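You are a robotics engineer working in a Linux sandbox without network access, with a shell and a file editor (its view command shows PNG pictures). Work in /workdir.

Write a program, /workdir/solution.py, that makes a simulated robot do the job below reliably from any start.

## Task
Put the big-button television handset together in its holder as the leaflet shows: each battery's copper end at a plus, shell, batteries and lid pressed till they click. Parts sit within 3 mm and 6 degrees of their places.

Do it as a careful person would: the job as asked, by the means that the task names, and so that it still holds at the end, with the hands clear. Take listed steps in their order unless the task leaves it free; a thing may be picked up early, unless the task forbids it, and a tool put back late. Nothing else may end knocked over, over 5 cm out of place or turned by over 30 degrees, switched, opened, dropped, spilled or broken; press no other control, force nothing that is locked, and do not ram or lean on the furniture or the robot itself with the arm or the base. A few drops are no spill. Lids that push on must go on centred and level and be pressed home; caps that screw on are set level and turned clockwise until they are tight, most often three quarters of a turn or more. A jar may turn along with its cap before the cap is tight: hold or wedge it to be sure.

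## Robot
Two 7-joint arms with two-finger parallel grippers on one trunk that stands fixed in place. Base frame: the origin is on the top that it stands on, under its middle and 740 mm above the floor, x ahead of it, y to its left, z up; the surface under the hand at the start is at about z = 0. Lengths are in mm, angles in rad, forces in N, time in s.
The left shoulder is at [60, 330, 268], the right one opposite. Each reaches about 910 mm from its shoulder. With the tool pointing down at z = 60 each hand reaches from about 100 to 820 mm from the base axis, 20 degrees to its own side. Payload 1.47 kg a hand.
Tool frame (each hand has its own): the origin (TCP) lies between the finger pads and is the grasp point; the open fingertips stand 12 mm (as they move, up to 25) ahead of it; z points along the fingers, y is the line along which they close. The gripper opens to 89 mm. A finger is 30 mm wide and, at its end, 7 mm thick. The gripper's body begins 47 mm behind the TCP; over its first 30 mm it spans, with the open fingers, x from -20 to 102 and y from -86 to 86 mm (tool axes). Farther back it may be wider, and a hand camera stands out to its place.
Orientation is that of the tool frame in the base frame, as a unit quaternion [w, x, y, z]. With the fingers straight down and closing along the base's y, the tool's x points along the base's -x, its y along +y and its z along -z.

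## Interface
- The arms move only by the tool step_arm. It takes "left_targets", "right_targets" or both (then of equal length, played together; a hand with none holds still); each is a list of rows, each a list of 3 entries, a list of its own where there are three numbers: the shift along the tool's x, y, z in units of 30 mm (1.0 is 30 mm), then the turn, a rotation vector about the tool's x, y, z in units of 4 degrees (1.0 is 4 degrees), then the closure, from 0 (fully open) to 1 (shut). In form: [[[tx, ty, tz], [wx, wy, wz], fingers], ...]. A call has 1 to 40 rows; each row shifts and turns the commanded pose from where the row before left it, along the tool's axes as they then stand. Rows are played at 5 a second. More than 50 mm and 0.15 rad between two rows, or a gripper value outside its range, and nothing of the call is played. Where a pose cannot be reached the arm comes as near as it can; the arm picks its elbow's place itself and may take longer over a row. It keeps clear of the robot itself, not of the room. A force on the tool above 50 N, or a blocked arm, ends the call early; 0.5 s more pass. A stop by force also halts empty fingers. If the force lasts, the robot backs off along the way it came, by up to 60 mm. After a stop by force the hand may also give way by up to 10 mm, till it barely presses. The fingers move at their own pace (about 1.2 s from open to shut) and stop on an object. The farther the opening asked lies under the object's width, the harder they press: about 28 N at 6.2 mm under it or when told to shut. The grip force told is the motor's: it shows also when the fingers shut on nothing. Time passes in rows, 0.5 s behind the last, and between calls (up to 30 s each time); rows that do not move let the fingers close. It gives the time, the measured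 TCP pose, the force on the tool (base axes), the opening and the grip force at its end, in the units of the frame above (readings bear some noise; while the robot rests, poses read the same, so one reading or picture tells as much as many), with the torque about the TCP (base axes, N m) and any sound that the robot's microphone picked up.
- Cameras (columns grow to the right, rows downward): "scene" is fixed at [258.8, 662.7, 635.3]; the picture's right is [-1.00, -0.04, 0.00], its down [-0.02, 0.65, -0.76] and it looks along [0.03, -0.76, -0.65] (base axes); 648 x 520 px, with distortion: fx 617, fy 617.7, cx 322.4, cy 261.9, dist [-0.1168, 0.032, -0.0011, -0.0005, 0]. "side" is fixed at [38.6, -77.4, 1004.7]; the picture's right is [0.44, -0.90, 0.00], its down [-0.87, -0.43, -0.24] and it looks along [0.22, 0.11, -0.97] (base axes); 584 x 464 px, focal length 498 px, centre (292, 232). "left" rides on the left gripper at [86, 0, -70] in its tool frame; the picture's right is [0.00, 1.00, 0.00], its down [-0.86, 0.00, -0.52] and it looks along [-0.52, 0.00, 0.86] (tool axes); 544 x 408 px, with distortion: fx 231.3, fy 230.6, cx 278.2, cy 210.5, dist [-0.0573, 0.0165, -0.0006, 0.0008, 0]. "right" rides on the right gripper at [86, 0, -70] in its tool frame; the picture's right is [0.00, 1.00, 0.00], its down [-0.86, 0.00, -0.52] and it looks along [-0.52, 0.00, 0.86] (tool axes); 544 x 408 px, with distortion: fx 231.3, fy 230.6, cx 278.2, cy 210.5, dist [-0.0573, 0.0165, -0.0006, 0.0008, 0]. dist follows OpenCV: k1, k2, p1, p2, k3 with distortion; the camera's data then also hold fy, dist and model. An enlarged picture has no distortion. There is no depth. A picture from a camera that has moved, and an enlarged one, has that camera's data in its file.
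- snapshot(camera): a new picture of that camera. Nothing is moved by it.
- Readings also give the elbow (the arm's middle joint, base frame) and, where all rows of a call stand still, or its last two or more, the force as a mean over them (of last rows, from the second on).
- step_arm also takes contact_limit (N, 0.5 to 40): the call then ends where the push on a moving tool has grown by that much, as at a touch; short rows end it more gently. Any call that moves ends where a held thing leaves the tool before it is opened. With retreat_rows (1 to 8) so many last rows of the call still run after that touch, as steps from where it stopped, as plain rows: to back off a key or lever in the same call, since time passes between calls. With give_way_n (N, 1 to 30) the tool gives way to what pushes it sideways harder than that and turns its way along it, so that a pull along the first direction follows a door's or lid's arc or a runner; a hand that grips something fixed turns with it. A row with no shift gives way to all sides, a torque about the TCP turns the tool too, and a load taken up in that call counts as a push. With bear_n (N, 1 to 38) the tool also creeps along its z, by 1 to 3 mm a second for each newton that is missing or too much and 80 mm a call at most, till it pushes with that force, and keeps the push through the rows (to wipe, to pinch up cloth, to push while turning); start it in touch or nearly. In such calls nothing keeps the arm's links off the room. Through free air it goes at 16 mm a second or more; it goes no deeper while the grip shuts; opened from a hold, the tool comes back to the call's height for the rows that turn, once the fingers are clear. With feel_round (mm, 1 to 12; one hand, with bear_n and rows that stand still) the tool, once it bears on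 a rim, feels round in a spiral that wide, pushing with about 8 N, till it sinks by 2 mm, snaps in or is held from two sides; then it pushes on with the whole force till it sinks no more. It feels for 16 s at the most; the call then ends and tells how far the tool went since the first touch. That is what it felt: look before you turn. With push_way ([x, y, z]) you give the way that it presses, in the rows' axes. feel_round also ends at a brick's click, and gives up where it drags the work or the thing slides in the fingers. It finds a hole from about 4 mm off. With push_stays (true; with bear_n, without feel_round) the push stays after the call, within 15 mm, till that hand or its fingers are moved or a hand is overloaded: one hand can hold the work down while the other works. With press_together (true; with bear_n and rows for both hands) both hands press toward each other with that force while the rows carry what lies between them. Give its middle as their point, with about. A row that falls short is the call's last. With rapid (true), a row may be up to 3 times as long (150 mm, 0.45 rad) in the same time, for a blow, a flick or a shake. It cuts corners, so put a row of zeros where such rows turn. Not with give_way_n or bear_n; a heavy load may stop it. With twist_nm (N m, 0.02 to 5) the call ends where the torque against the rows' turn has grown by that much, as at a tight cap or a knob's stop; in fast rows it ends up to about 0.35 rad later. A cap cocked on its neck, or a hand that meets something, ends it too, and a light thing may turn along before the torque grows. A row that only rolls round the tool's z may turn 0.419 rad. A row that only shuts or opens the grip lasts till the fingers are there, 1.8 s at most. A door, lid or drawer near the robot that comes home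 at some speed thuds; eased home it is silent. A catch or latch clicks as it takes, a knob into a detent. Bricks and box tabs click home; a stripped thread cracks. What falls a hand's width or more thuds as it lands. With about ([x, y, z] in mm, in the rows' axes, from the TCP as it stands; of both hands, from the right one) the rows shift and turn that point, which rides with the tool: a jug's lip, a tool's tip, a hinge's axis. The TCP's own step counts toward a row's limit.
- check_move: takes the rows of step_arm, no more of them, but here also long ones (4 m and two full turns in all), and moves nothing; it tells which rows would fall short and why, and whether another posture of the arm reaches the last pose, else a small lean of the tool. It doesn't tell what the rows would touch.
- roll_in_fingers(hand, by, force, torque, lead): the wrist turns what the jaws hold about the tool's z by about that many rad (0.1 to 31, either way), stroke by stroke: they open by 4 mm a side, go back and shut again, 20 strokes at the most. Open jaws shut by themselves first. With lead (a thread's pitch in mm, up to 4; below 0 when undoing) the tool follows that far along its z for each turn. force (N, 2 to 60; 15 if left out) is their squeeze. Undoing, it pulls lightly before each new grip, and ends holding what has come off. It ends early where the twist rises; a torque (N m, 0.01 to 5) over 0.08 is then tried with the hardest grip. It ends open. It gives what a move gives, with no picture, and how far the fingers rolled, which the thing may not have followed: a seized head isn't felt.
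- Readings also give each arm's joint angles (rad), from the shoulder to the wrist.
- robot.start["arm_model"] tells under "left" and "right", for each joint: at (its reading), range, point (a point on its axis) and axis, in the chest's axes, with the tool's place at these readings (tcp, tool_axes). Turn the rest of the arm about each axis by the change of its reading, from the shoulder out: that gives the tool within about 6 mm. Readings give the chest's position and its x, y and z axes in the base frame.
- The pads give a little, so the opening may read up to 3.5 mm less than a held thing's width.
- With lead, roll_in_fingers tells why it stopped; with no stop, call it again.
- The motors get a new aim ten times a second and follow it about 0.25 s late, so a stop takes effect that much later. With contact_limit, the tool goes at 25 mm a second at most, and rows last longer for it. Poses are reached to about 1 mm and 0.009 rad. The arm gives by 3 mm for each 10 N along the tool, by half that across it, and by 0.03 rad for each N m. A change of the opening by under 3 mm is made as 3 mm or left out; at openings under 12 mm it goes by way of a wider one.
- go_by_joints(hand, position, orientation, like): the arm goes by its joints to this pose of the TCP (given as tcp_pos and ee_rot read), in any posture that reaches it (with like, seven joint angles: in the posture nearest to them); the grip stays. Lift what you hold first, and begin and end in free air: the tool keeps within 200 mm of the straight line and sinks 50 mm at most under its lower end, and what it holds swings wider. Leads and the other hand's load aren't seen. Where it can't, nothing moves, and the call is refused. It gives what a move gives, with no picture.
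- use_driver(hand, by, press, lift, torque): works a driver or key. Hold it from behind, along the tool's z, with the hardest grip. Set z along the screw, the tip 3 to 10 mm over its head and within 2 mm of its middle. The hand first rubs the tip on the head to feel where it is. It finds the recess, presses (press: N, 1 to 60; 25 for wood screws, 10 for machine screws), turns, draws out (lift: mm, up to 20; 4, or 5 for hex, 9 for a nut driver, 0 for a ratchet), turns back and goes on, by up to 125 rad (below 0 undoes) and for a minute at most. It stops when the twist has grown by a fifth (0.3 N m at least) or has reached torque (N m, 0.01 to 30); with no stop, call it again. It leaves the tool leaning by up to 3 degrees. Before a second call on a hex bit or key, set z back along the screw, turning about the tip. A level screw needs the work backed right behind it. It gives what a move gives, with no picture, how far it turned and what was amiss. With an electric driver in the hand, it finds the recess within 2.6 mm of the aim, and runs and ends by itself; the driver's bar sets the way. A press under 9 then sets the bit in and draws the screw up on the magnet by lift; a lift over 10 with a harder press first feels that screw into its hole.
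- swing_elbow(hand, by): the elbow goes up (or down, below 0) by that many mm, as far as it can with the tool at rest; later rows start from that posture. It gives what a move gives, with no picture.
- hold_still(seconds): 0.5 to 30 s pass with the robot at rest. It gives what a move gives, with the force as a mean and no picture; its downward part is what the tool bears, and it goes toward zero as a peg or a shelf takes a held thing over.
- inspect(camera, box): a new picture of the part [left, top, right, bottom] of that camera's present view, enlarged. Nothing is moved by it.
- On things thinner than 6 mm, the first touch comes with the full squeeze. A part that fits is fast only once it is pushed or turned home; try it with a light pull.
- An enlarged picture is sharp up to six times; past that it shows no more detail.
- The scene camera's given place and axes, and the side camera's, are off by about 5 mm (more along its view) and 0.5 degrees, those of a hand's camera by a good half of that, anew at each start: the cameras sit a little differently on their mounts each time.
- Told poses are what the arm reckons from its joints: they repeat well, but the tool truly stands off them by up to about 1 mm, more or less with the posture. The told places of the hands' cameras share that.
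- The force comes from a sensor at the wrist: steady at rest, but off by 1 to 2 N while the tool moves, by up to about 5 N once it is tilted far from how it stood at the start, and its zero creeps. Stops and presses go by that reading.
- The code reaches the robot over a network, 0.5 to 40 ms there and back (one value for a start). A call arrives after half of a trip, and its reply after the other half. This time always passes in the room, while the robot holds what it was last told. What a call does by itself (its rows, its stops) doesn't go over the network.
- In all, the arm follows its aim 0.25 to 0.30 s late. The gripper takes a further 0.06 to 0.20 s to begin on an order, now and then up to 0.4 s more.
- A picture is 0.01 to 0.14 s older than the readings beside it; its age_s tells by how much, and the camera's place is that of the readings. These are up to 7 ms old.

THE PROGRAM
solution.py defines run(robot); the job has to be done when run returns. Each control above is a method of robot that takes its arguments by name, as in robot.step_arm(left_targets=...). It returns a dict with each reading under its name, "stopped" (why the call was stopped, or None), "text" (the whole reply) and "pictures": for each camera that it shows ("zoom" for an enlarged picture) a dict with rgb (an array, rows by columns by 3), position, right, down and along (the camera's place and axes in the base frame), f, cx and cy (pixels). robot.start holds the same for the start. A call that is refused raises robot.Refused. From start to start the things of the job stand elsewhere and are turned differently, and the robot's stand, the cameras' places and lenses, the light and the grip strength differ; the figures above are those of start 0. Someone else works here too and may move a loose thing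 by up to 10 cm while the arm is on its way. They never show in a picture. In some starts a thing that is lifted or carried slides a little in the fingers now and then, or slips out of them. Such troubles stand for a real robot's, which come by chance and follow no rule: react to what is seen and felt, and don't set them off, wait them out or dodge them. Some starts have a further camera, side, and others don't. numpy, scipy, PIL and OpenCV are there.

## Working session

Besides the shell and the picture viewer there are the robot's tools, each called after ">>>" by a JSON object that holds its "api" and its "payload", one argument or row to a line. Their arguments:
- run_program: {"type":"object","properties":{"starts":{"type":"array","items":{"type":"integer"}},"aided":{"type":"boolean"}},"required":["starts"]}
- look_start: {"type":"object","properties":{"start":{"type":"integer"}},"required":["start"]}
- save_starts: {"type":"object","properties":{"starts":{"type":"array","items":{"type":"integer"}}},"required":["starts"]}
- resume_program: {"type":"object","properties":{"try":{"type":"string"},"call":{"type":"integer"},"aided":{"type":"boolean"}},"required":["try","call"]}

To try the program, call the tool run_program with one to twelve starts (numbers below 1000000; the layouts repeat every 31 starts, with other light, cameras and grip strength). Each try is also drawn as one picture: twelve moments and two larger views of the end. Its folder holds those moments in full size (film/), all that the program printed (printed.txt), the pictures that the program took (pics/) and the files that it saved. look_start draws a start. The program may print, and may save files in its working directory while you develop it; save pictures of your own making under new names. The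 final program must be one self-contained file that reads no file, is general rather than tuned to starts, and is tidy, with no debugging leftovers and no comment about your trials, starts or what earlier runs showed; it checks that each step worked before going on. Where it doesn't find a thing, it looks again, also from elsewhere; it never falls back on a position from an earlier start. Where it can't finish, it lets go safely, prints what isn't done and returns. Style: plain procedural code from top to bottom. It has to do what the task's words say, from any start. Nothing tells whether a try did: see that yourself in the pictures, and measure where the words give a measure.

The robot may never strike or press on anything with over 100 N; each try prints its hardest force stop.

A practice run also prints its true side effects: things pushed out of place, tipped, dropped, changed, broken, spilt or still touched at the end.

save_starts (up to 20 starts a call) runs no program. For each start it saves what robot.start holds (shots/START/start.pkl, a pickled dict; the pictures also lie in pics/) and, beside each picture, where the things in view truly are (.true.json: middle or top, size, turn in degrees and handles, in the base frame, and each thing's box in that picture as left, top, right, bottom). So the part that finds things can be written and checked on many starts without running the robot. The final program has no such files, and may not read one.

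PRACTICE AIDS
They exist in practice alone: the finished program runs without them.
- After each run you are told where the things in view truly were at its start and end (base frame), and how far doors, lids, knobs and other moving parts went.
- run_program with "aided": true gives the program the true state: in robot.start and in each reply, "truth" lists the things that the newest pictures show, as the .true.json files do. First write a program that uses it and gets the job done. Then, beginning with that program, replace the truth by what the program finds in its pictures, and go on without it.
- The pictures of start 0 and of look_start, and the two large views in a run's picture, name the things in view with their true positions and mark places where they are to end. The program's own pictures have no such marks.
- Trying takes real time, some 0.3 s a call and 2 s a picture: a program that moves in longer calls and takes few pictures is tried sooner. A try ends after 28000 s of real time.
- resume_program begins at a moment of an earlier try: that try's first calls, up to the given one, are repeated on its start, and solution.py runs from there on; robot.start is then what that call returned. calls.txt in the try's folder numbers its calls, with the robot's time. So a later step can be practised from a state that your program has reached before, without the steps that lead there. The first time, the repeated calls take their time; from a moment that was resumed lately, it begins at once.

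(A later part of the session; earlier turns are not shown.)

View /workdir/v/a.png

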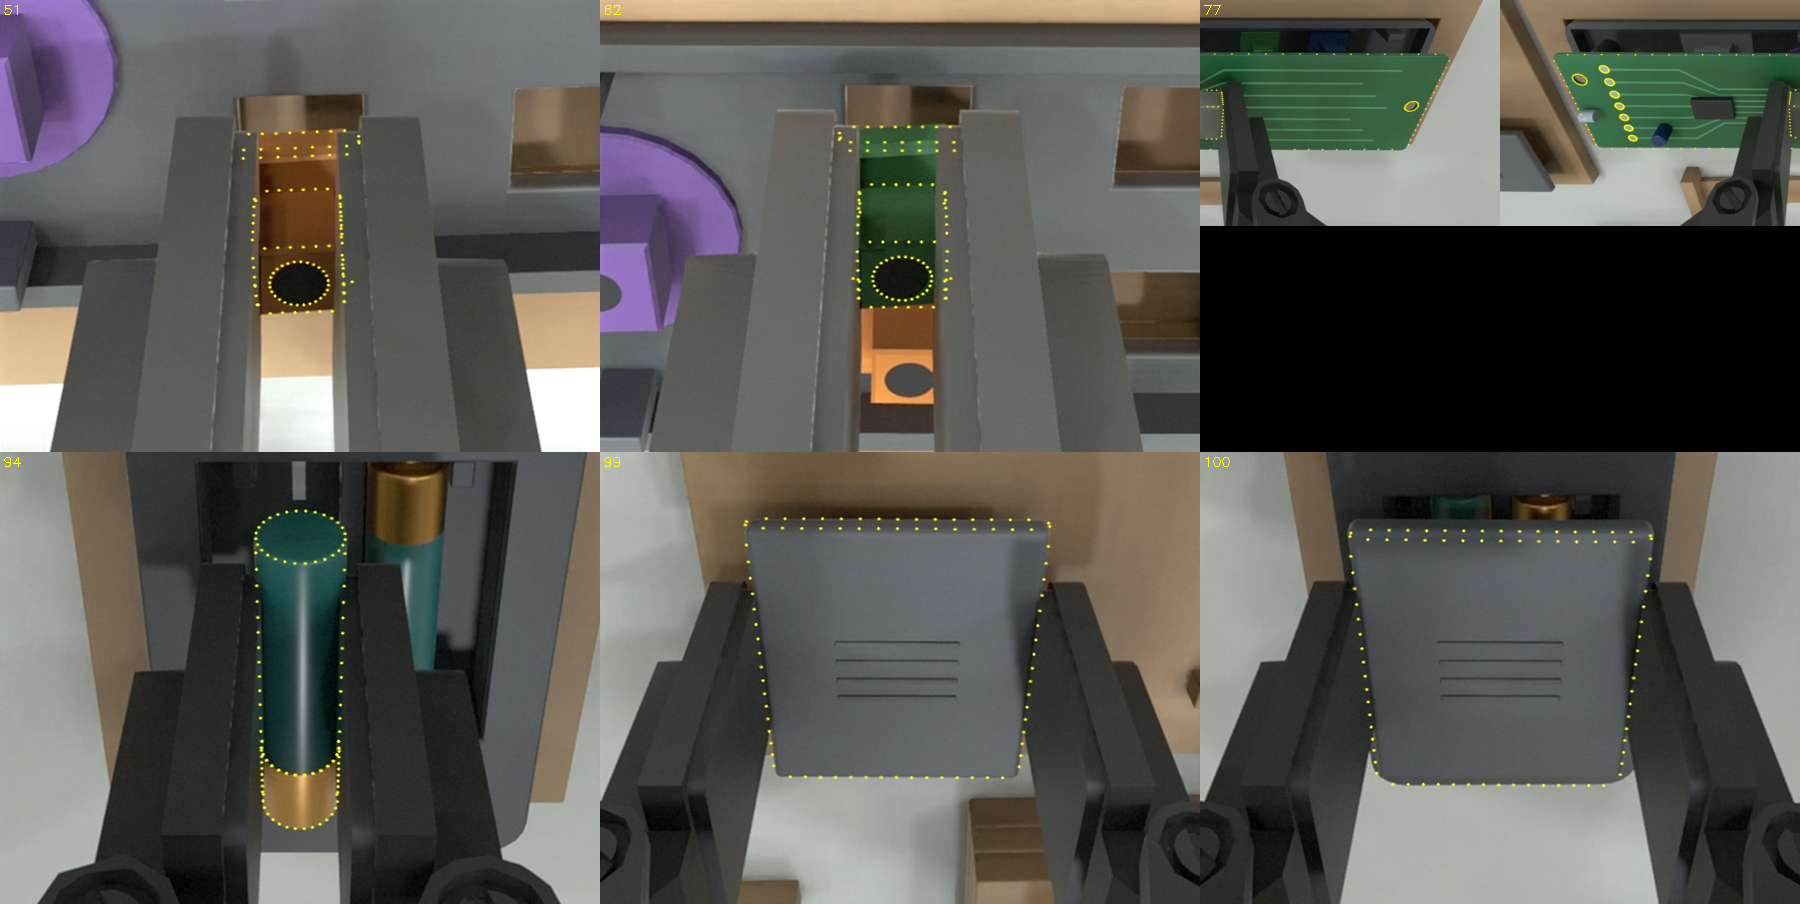

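```bash
cd /workdir && cat mk.sh lg.sh && cat src/a_head.py src/b_motion.py
```

```text
#!/bin/bash
cd /workdir; cat $(ls src/[a-w]*_*.py | LC_ALL=C sort) > clean.py
if [ "$1" = clean ]; then cp clean.py solution.py; else cat clean.py src/x_debug.py $1 > solution.py; fi
python -c "import ast;ast.parse(open('solution.py').read())" && wc -l clean.py
#!/bin/bash
# lg.sh run from to [width]
awk -v a=$2 -v b=$3 '/^\[/{split(substr($1,2),x," "); n=x[1]+0} n>=a&&n<=b&&/^\[/' runs/$1/log.txt | sed -E "s/step //; s/\{.contact_limit.: 4.0\}//; s/stopped in row ([0-9]+) \([a-z]+ hand\): the force on the tool changed.*/TOUCH \1/; s/\/assem[a-z]*//; s/ +/ /g" | cut -c1-${4:-150}
from types import SimpleNamespace

import cv2
import numpy as np
from numpy.linalg import inv, norm
from scipy.optimize import least_squares
from scipy.spatial.transform import Rotation

SIDE = {"left": 1, "right": -1}
SHOULDER = {"left": np.array([60.0, 330.0]), "right": np.array([60.0, -330.0])}
CAMERA = np.array([86.0, 0.0, -70.0])
HAND_CORNERS = np.array([(115, 25, -50), (115, -25, -50), (115, 0, -90), (20, 65, -47), (20, -65, -47),
                         (-45, 0, -100), (-60, 0, -200), (0, 60, -200), (0, -60, -200), (60, 0, -200)])
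job = SimpleNamespace()


class Unfinished(Exception):
    """The job cannot go on."""


# ---------------------------------------------------------------- poses

def pose(position=(0, 0, 0), yaw=0.0, pitch=0.0):
    """A 4 x 4 pose; the angles are in degrees."""
    out = np.eye(4)
    out[:3, :3] = Rotation.from_euler("ZY", [yaw, pitch], degrees=True).as_matrix()
    out[:3, 3] = position
    return out


def twist(shift=(0, 0, 0), turn=(0, 0, 0)):
    """A 4 x 4 pose from a shift and a rotation vector."""
    out = pose(shift)
    out[:3, :3] = Rotation.from_rotvec(turn).as_matrix()
    return out


def turn_of(frame):
    return Rotation.from_matrix(frame[:3, :3]).as_rotvec()


def yaw_of(frame):
    """The heading of a frame, from its y axis, which pitching leaves alone."""
    return np.degrees(np.arctan2(-frame[0, 1], frame[1, 1]))


def apply(frame, points):
    return np.asarray(points, float) @ frame[:3, :3].T + frame[:3, 3]


def raised(frame, by):
    return pose((0, 0, by)) @ frame


def wrap(degrees, period=360):
    return (degrees + period / 2) % period - period / 2


def hand_pose(position, yaw, lean=0.0):
    """Fingers down, the camera looking towards yaw; a lean of 31 has it look straight down."""
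    return pose(position, yaw, 180 + lean)


# ---------------------------------------------------------------- moving

def call(name, **arguments):
    reply = getattr(job.robot, name)(**arguments)
    job.now.update(reply)
    return reply


def tool(hand):
    w, x, y, z = job.now[hand + "_ee_rot"]
    return twist(job.now[hand + "_tcp_pos"], Rotation.from_quat([x, y, z, w]).as_rotvec())


def rows_through(hand, frames):
    rows = []
    for here, there in zip([job.aim[hand], *frames], frames):
        step = inv(here) @ there
        rows.append([(step[:3, 3] / 30).tolist(), (np.degrees(turn_of(step)) / 4).tolist(), job.closure[hand]])
    return rows


def winding(hand, frame):
    """How far the wrist is wound from the end of its range, in degrees."""
    out = frame[:2, 3] - SHOULDER[hand]
    return (SIDE[hand] * (yaw_of(frame) - np.degrees(np.arctan2(out[1], out[0]))) + 25) % 360 - 25


def line(start, goal, step, about=0.0):
    """The poses after start on the straight line to goal; it turns the way round that is nearer to about."""
    turn = about + wrap(yaw_of(goal) - yaw_of(start) - about)
    lean = turn_of(inv(pose(yaw=turn) @ start) @ goal)
    shift = goal[:3, 3] - start[:3, 3]
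    count = int(max(norm(shift) / step, (abs(np.radians(turn)) + norm(lean)) / 0.14)) + 1
    frames = []
    for part in np.arange(1, count + 1) / count:
        frames.append(pose(yaw=part * turn) @ start @ twist(turn=part * lean))
        frames[-1][:3, 3] = start[:3, 3] + part * shift
    return frames


def path(hand, goals):
    """The poses from where the hand is by way of the goals, turning as the wrist's range allows."""
    frames = [job.aim[hand]]
    wound = np.degrees(job.now[hand + "_joint angles"][6]) + 160
    for goal in goals:
        frames += line(frames[-1], goal, 48, SIDE[hand] * (winding(hand, goal) - wound))
        wound = winding(hand, goal)
    return frames[1:]


def play(hand, frames, **options):
    """Plays the poses and keeps track of the arm's aim, which the tool follows only to a millimetre."""
    rows = rows_through(hand, frames)
    for first in range(0, len(rows), 40):
        reply = call("step_arm", **{hand + "_targets": rows[first:first + 40]}, **options)
        if reply["stopped"]:
            break
    error = inv(frames[-1]) @ tool(hand)
    trust = 1 if reply["stopped"] or norm(error[:3, 3]) > 1.6 else 0.35
    job.aim[hand] = frames[-1] @ twist(trust * error[:3, 3], trust * turn_of(error))
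    return reply


def strain(hand, frame):
    """How unwelcome a hand pose is: 0 is easy, and above 100 it is hardly to be had."""
    wrist = apply(frame, (0, 0, -245))
    reach = norm(wrist[:2] - SHOULDER[hand])
    stretch = np.hypot(reach - 76, wrist[2] - 268) + 76
    cramped = 260 + 0.35 * max(frame[2, 3] - 30, 0) - reach
    cost = max(cramped, 0) + max(stretch - 620, 0) + 0.3 * max(abs(winding(hand, frame) - 140) - 110, 0)
    if job.bench is not None:
        x, y, z = apply(inv(job.bench) @ frame, HAND_CORNERS).T
        leaflet = np.minimum(y - 135 - 0.65 * z, 320 - abs(x))
        router = np.minimum(np.minimum(y - 125, x - 245), 180 - z)
        cost += 4 * max(leaflet.max(), router.max(), y.max() - 310, 0)
    return cost


def effort(hand, frame):
    """The strain of a pose, plus a little for the turn that leads there."""
    return strain(hand, frame) + 0.05 * abs(winding(hand, frame) - winding(hand, tool(hand)))


def go(hand, goal, height=0.0):
    """Takes the hand to the goal by the way of least strain, crossing with the TCP at that height or more."""
    here = job.aim[hand]
    start, end = raised(here, max(height - here[2, 3], 0)), raised(goal, max(height - goal[2, 3], 0))
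    ways = [[]]
    spots = [start[:3, 3], end[:3, 3]]
    if job.bench is not None:
        spots.append(apply(job.bench, (0, -40, max(start[2, 3], end[2, 3]))))
    for spot in spots:
        ways.append([pose(spot - frame[:3, 3]) @ frame for frame in (start, end)])
    paths = []
    for way in ways:
        goals = [start, *way, end, goal]
        paths.append(path(hand, [b for a, b in zip([here] + goals, goals) if not np.allclose(a, b)]) + [goal])
    frames = min(paths, key=lambda frames: max(strain(hand, frame) for frame in frames) + 0.3 * len(frames))
    return not play(hand, frames)["stopped"] and norm(tool(hand)[:3, 3] - goal[:3, 3]) < 4


def slide(hand, goal):
    """A short, straight move."""
    play(hand, line(job.aim[hand], goal, 12) + [goal])


def lift(hand, by):
    slide(hand, raised(job.aim[hand], by))


def creep(hand, goal, limit=4.0):
    """Moves gently towards the goal, up to the first touch; gives how far above it the hand ends."""
    play(hand, line(job.aim[hand], goal, 2.0) + [goal], contact_limit=limit)
    return tool(hand)[2, 3] - goal[2, 3]


def bear(hand, force, rows, **options):
    """Pushes along the fingers with that force; gives the reply."""
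    return play(hand, [job.aim[hand]] * rows, bear_n=force, **options)


def set_opening(hand, opening):
    job.closure[hand] = float(np.clip(1 - opening / 89, 0, 1))
    play(hand, [job.aim[hand]])


def viewpoint(point, distance, yaw, lean=0.0, sight=(-0.3, 0, 0.954)):
    """The hand pose that shows the point along that line of sight, given in the tool's axes."""
    frame = hand_pose((0, 0, 0), yaw, lean)
    frame[:3, 3] = point - apply(frame, CAMERA + distance * np.array(sight) / norm(sight))
    return frame


def park(hand):
    """Takes a hand up and out of the other's way."""
    spots = [hand_pose((*(SHOULDER[hand] + 370 * pose(yaw=way)[:2, 0]), 300), way + 30 * SIDE[hand])
             for way in range(-75, 76, 15)]
    work = apply(job.bench, (0, -40, 0))[:2]
    spot = min(spots, key=lambda frame: strain(hand, frame) - min(norm(frame[:2, 3] - work), 600))
    if norm(tool(hand)[:3, 3] - spot[:3, 3]) > 20:
        go(hand, spot, 200)
```

```bash
cd /workdir && cat src/bb_models.py src/c_camera.py src/d_fit.py
```

```text
# ---------------------------------------------------------------- what the things look like
# A model is a list of convex prisms. A prism's tint is the change of colour on crossing its edge inwards.

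DARK, LIGHT = (-0.58, -0.58, -0.58), (0.58, 0.58, 0.58)
WOOD, GREY, TEAL, GREEN = (1, 0, -1), (-1, 0, 1), (-1, 0.6, 0.4), (-1, 1, 0)


def prism(corners, top, height=0.0, tint=(0, 0, 0), axes=np.eye(4)):
    return SimpleNamespace(corners=np.array(corners, float), top=top, bottom=top - height, tint=tint, axes=axes)


def oblong(length, width, x=0.0, y=0.0, radius=0.0):
    corners = []
    for quarter, (i, j) in enumerate([(1, 1), (-1, 1), (-1, -1), (1, -1)]):
        for angle in np.pi / 2 * (quarter + np.linspace(0, 1, 6 if radius else 1)):
            corners.append((x + i * (length / 2 - radius) + radius * np.cos(angle),
                            y + j * (width / 2 - radius) + radius * np.sin(angle)))
    return corners


def disc(diameter, x=0.0, y=0.0):
    return [(x + diameter / 2 * np.cos(a), y + diameter / 2 * np.sin(a)) for a in np.arange(28) * np.pi / 14]


def button(cap, flange, stem):
    return [prism(cap, 6, 4.9), prism(flange, 7.25, 1.25), prism(stem, 15.05, 7.8), prism(disc(5.35), 15.5, tint=DARK)]


SQUARE = button(oblong(12, 12), oblong(16, 16), oblong(8, 8))
ROCKER = button(oblong(26, 11), oblong(30, 15), oblong(14, 8))
ROUND = button(disc(14), disc(18), oblong(8, 8))
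BIG = button(disc(24), disc(28), oblong(12, 12))
BOARD = [prism(oblong(184, 48), 1.6, tint=GREEN), prism(oblong(20, 16, -2), 10.6, 9),
         prism(disc(5, 86, -13), 1.6), prism(disc(5, -86), 1.6),
         *[prism(disc(3.3, 75.4, 5.9 * k), 1.6, tint=LIGHT) for k in range(-3, 4)]]
BACK = [prism(oblong(196, 56, radius=7), 20, 20), prism(oblong(50, 30, 40), 20, tint=LIGHT),
        prism(oblong(47, 39, -49.5), 20)]
BATTERY = [prism(disc(10.1), 11.5, 33.2, TEAL, pose(pitch=90)), prism(disc(10.1), 21.7, 10.2, WOOD, pose(pitch=90))]
LID = [prism(oblong(54.7, 44.7), 2.8, 2.6)]
HOLES = [prism(outline, 16.7, tint=WOOD) for outline in (
    disc(15, 73, 11), oblong(27, 12, 40, 12.5), oblong(27, 12, 40, -12.5), disc(25, 2),
    *[oblong(13, 13, x, y) for x in (-58, -30) for y in (-12.5, 12.5)])]
RIM = [prism(oblong(190, 3, 0, y), 23, 6) for y in (-26.5, 26.5)] + [
    prism(oblong(3, 50, x), 23, 6) for x in (-96.5, 96.5)]
POSTS = [prism(disc(size, x, y), top, height) for x, y in ((86, -13), (-86, 0))
         for size, top, height in ((8, 27, 10), (4, 32, 5))]
HOLDER = [prism(oblong(222, 82), 23, 23)]


def thing(name, model, colour, patch, seat=(0, 0, 0), **more):
    """A part of the handset.

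    colour, patch: the hue and saturation (None is grey) and the size that it shows from above
    base, seat: the part that it goes into, and where
    rest: its height when it lies loose
    widths: what the fingers close on, by the hand's turn against it
    tips: how high on it the fingertips go
    entry, release: how far above its seat it begins to go in, and is let go
    press: the height of its top, if it has to be pressed till it clicks
    spots: where to look at it closely"""
    plain = dict(base=None, rest=0.0, symmetry=360, entry=6, release=0, press=None, spots=[(0, 0)])
    return SimpleNamespace(name=name, model=model, colour=colour, patch=np.array(patch), seat=pose(seat),
                           place=None, seated=False, **{**plain, **more})


def handset_parts(shell):
    """The parts in the leaflet's order."""
    key = dict(base=shell, tips=9.5, release=3.2)
    stem = dict(key, symmetry=90, widths={0: 8, 90: 8})
    rocker = dict(key, symmetry=180, widths={0: 8, 90: 14})
    back = thing("back shell", BACK, None, (196, 56), (0, 0, 23), base=shell, widths={0: 56}, tips=7, entry=13,
                 press=20, spots=[(-55, 0), (50, 0)])
    cell = dict(base=back, rest=5.25, widths={0: 10.5}, tips=-3, entry=11, release=9.5, press=5.25)
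    return [
        thing("round button", ROUND, (1, 0.7), (18, 18), (73, 11, 11), **stem),
        thing("first rocker", ROCKER, None, (30, 15), (40, 12.5, 11), **rocker),
        thing("second rocker", ROCKER, None, (30, 15), (40, -12.5, 11), **rocker),
        thing("big button", BIG, (265, 0.55), (28, 28), (2, 0, 11), **dict(stem, widths={0: 12, 90: 12})),
        thing("orange button", SQUARE, (23, 0.83), (16, 16), (-30, 12.5, 11), **stem),
        thing("green button", SQUARE, (127, 0.45), (16, 16), (-30, -12.5, 11), **stem),
        thing("yellow button", SQUARE, (47, 0.88), (16, 16), (-58, 12.5, 11), **stem),
        thing("blue button", SQUARE, (222, 0.65), (16, 16), (-58, -12.5, 11), **stem),
        thing("circuit board", BOARD, (140, 0.42), (184, 48), (0, 0, 27), base=shell, rest=12,
              widths={0: 16, 90: 20}, tips=3.2, spots=[(-60, 0), (60, 0)]),
        back,
        thing("first battery", BATTERY, (178, 0.42), (33, 10), (-49.5, -7.2, 14.25), **cell),
        thing("second battery", BATTERY, (178, 0.42), (33, 10), (-49.5, 7.2, 14.25), **cell),
        thing("battery lid", LID, None, (55, 45), (-49.5, 0, 20), base=back, rest=19, widths={0: 45, 90: 55},
              tips=-1.5, release=1.5, press=3)]

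# ---------------------------------------------------------------- pictures

def camera_pose(picture):
    axes = np.c_[picture["right"], picture["down"], picture["along"]]
    return twist(picture["position"], Rotation.from_matrix(axes).as_rotvec())


def tip_length(opening):
    """How far the fingertips stand ahead of the TCP."""
    return np.interp(opening, (27, 45, 62, 89), (25.3, 23.4, 20.6, 12.2))


def in_front(camera):
    """The fingers that stand in a hand camera's view, as a list of model and frame."""
    if camera not in SIDE:
        return []
    tip, gap = tip_length(job.now[camera + "_opening"]), job.now[camera + "_opening"] + 3
    fingers = [prism(oblong(33, thickness, 0, side * (gap + thickness) / 2), tip - back, 40)
               for side in (-1, 1) for thickness, back in ((7, -0.5), (13, 7), (40, 35))]
    return [(fingers + [prism(oblong(70, 170), -40, 60)], tool(camera))]


def prepared(picture, camera):
    """A picture with its camera's pose and lens, corrected by the calibration."""
    mount, lens = job.mount.get(camera, (np.eye(4), 1.0))
    smooth = cv2.GaussianBlur(picture["rgb"].astype(np.float32), (0, 0), 1.0)
    return SimpleNamespace(
        rgb=picture["rgb"], smooth=smooth, grain=1.5 + 1.5 * np.median(norm(smooth[2:] - smooth[:-2], axis=2)),
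        camera=camera, pose=camera_pose(picture) @ mount, dist=picture.get("dist"), in_front=in_front(camera),
        focal=lens * np.array([picture["f"], picture.get("fy", picture["f"])]),
        centre=np.array([picture["cx"], picture["cy"]]))


def project(picture, points):
    local = apply(inv(picture.pose), points)
    depth = np.maximum(local[..., 2], 1e-3)
    x, y = np.clip(local[..., 0] / depth, -2, 2), np.clip(local[..., 1] / depth, -2, 2)
    if picture.dist is not None:
        k1, k2, p1, p2, k3 = picture.dist
        r2 = x * x + y * y
        radial = 1 + r2 * (k1 + r2 * (k2 + r2 * k3))
        x, y = (x * radial + 2 * p1 * x * y + p2 * (r2 + 2 * x * x),
                y * radial + 2 * p2 * x * y + p1 * (r2 + 2 * y * y))
    return np.stack([x, y], -1) * picture.focal + picture.centre


def snapshot(camera):
    return prepared(job.robot.snapshot(camera=camera)["pictures"][camera], camera)


def hand_view(hand):
    """Where a hand's camera looks now, without a new picture."""
    view = SimpleNamespace(**vars(job.first_views[hand]))
    view.pose = tool(hand) @ job.first_views[hand].on_tool @ job.mount[hand][0]
    return view


def enlarge(view, point, span):
    """An enlarged picture, about span mm wide, of what the view shows round the point."""
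    size = np.array(view.rgb.shape[1::-1])
    width = span * view.focal[0] / apply(inv(view.pose), point)[2]
    half = np.clip(width / size[0], 1 / 6, 0.9) * size / 2
    middle = np.clip(project(view, point), half, size - half)
    box = np.r_[middle - half, middle + half].round().astype(int).tolist()
    return prepared(job.robot.inspect(camera=view.camera, box=box)["pictures"]["zoom"], view.camera)

# ---------------------------------------------------------------- fitting models to pictures

def hidden(points, eye, model):
    """Which points a prism of the model hides from the eye; all in the model's frame."""
    out = np.zeros(len(points), bool)
    for solid in model:
        if solid.top > solid.bottom:
            start, end = apply(inv(solid.axes), points), apply(inv(solid.axes), eye)
            sides = np.roll(solid.corners, -1, 0) - solid.corners
            sides = sides[:, ::-1] * (1, -1) / norm(sides, axis=1)[:, None]
            faces = np.vstack([np.c_[sides, np.zeros(len(sides))], (0, 0, 1), (0, 0, -1)])
            limits = np.r_[(sides * solid.corners).sum(1), solid.top, -solid.bottom] - 0.15
            slope = (end - start) @ faces.T + 1e-9
            crossing = (limits - start @ faces.T) / slope
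            out |= np.where(slope < 0, crossing, 0).max(1) < np.where(slope > 0, crossing, 1).min(1)
    return out


def prism_edges(solid, eye):
    """Rows of point, outward normal across the line of sight and tint along the edges of a prism."""
    eye = apply(inv(solid.axes), eye)
    low, high = [np.c_[solid.corners, np.full(len(solid.corners), z)] for z in (solid.bottom, solid.top)]
    starts, ends = high, np.roll(high, -1, 0)
    if solid.top > solid.bottom:
        facing = np.cross(ends - high, eye - high)[:, 2] < 0
        upright = (facing != np.roll(facing, 1)) | (len(high) == 4)
        starts, ends = np.vstack([starts, low, low[upright]]), np.vstack([ends, np.roll(low, -1, 0), high[upright]])
    lengths = norm(ends - starts, axis=1)
    counts = np.ceil(np.minimum(lengths / 1.4, 2.2 * np.sqrt(lengths))).astype(int)
    parts = np.concatenate([(np.arange(count) + 1) / (count + 1) for count in counts])
    along = np.repeat(ends - starts, counts, 0)
    points = np.repeat(starts, counts, 0) + parts[:, None] * along
    normals = np.cross(points - eye, along)
    outward = np.where((normals * (points - (low + high).mean(0) / 2)).sum(1) < 0, -1, 1)
    normals *= (outward / norm(normals, axis=1))[:, None]
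    return np.c_[apply(solid.axes, points), normals @ solid.axes[:3, :3].T, np.tile(solid.tint, (len(points), 1))]


def visible_edges(picture, model, frame):
    eye = apply(inv(frame), picture.pose[:3, 3])
    edges = np.vstack([prism_edges(solid, eye) for solid in model])
    pixels = project(picture, apply(frame, edges[:, :3]))
    edges = edges[((pixels > 5) & (pixels < np.array(picture.rgb.shape[1::-1]) - 6)).all(1)]
    for other, place in [(model, frame), *picture.in_front]:
        points = apply(inv(place) @ frame, edges[:, :3])
        edges = edges[~hidden(points, apply(inv(place), picture.pose[:3, 3]), other)]
    return edges[:, :3], edges[:, 3:6], edges[:, 6:]


def sample(image, pixels):
    flat = pixels.reshape(len(pixels), -1, 2).astype(np.float32)
    return cv2.remap(image, flat, None, cv2.INTER_LINEAR, borderMode=cv2.BORDER_REPLICATE).reshape(
        *pixels.shape[:-1], 3)


def contrast(change, tints):
    """The strength of edges from the change of colour across them (edge, trial, colour)."""
    tinted = np.maximum((change * tints[:, None]).sum(2), 0)
    return np.where(tints.any(1)[:, None], tinted, norm(change, axis=2))


def pixel_size(picture, frame):
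    return norm(frame[:3, 3] - picture.pose[:3, 3]) / picture.focal[0]


def search(picture, model, frames, span):
    """Of the frames, each shifted level by up to span mm, the one whose edges the picture shows best."""
    ticks = np.linspace(-span, span, 17)
    shifts = np.stack(np.meshgrid(ticks, ticks, [0]), -1).reshape(-1, 3)
    blur = max(span / 14 / pixel_size(picture, frames[0]), 1)
    image = cv2.GaussianBlur(picture.rgb.astype(np.float32), (0, 0), blur)
    best, most = frames[0], 0
    for frame in frames:
        points, normals, tints = visible_edges(picture, model, frame)
        if len(points) > 10:
            some = slice(None, None, len(points) // 150 + 1)
            points, normals = apply(frame, points[some]), normals[some] @ frame[:3, :3].T
            across = project(picture, points + 0.1 * normals) - project(picture, points)
            across *= (blur / norm(across, axis=1))[:, None]
            pixels = project(picture, points[:, None] + shifts)
            change = sample(image, pixels - across[:, None]) - sample(image, pixels + across[:, None])
            strength = contrast(change, tints[some])
            scores = (strength / (strength + 10)).mean(0)
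            if scores.max() > most:
                best, most = pose(shifts[scores.argmax()]) @ frame, scores.max()
    return best


def edge_offsets(picture, model, frame, reach):
    """For each edge point: how a twist of the frame moves it, and how far off the picture shows it (or nan)."""
    points, normals, tints = visible_edges(picture, model, frame)
    if len(points) == 0:
        return np.zeros((0, 7))
    pixels = project(picture, apply(frame, points))
    across = (project(picture, apply(frame, points + 0.01 * normals)) - pixels) * 100
    scale = norm(across, axis=1)
    across /= scale[:, None]
    count = int(np.clip(reach * np.median(scale), 3, 50))
    ticks = np.arange(-count - 1, count + 2)
    strips = (pixels[:, None, None] + ticks[:, None, None] * across[:, None, None]
              + np.arange(-2, 3)[:, None] * (across[:, ::-1] * (1, -1))[:, None, None])
    colours = sample(picture.smooth, strips).mean(2)
    strength = contrast(colours[:, :-2] - colours[:, 2:], tints)
    peaks = (strength[:, 1:-1] >= np.maximum(strength[:, :-2], strength[:, 2:])) & (strength[:, 1:-1] > picture.grain)
    index = (peaks * np.sqrt(strength[:, 1:-1]) * np.exp(-(ticks[2:-2] / count) ** 2)).argmax(1)
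    before, peak, after = [strength[np.arange(len(points)), index + k] for k in range(3)]
    offsets = ticks[index + 2] + (after - before) / np.maximum(2 * (2 * peak - before - after), 1e-6)
    return np.c_[normals, np.cross(points, normals), np.where(peaks.any(1), offsets / scale, np.nan)]


def fit(pictures, model, frame, freedom, reach=1.5):
    """Moves the frame till the model's edges lie on those in the pictures; gives it and the share that do.

    freedom is how far it may be off along (mm) and about (degrees) its own axes."""
    stiffness = (np.array(freedom) * np.repeat([1, np.pi / 180], 3)) ** -2.0
    close = max(0.25, 1.2 * max(pixel_size(picture, frame) for picture in pictures))
    moved = np.zeros(6)
    for within in np.geomspace(max(reach, 2 * close), 2 * close, 6):
        edges = np.vstack([edge_offsets(picture, model, frame, within) for picture in pictures])
        seen = edges[~np.isnan(edges[:, 6])]
        if len(seen) < 20:
            return frame, 0.0
        levers, offsets, step = seen[:, :6], seen[:, 6], np.zeros(6)
        for spread in within * np.array([0.7, 0.5, 0.35, 0.35]):
            weights = (1 + ((offsets - levers @ step) / spread) ** 2) ** -2 / spread ** 2 / 4
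            step = np.linalg.solve(levers.T * weights @ levers + np.diag(stiffness),
                                   levers.T * weights @ offsets - stiffness * moved)
        frame, moved = frame @ twist(step[:3], step[3:]), moved + step
    return frame, (abs(offsets - levers @ step) < close).sum() / len(edges)
```

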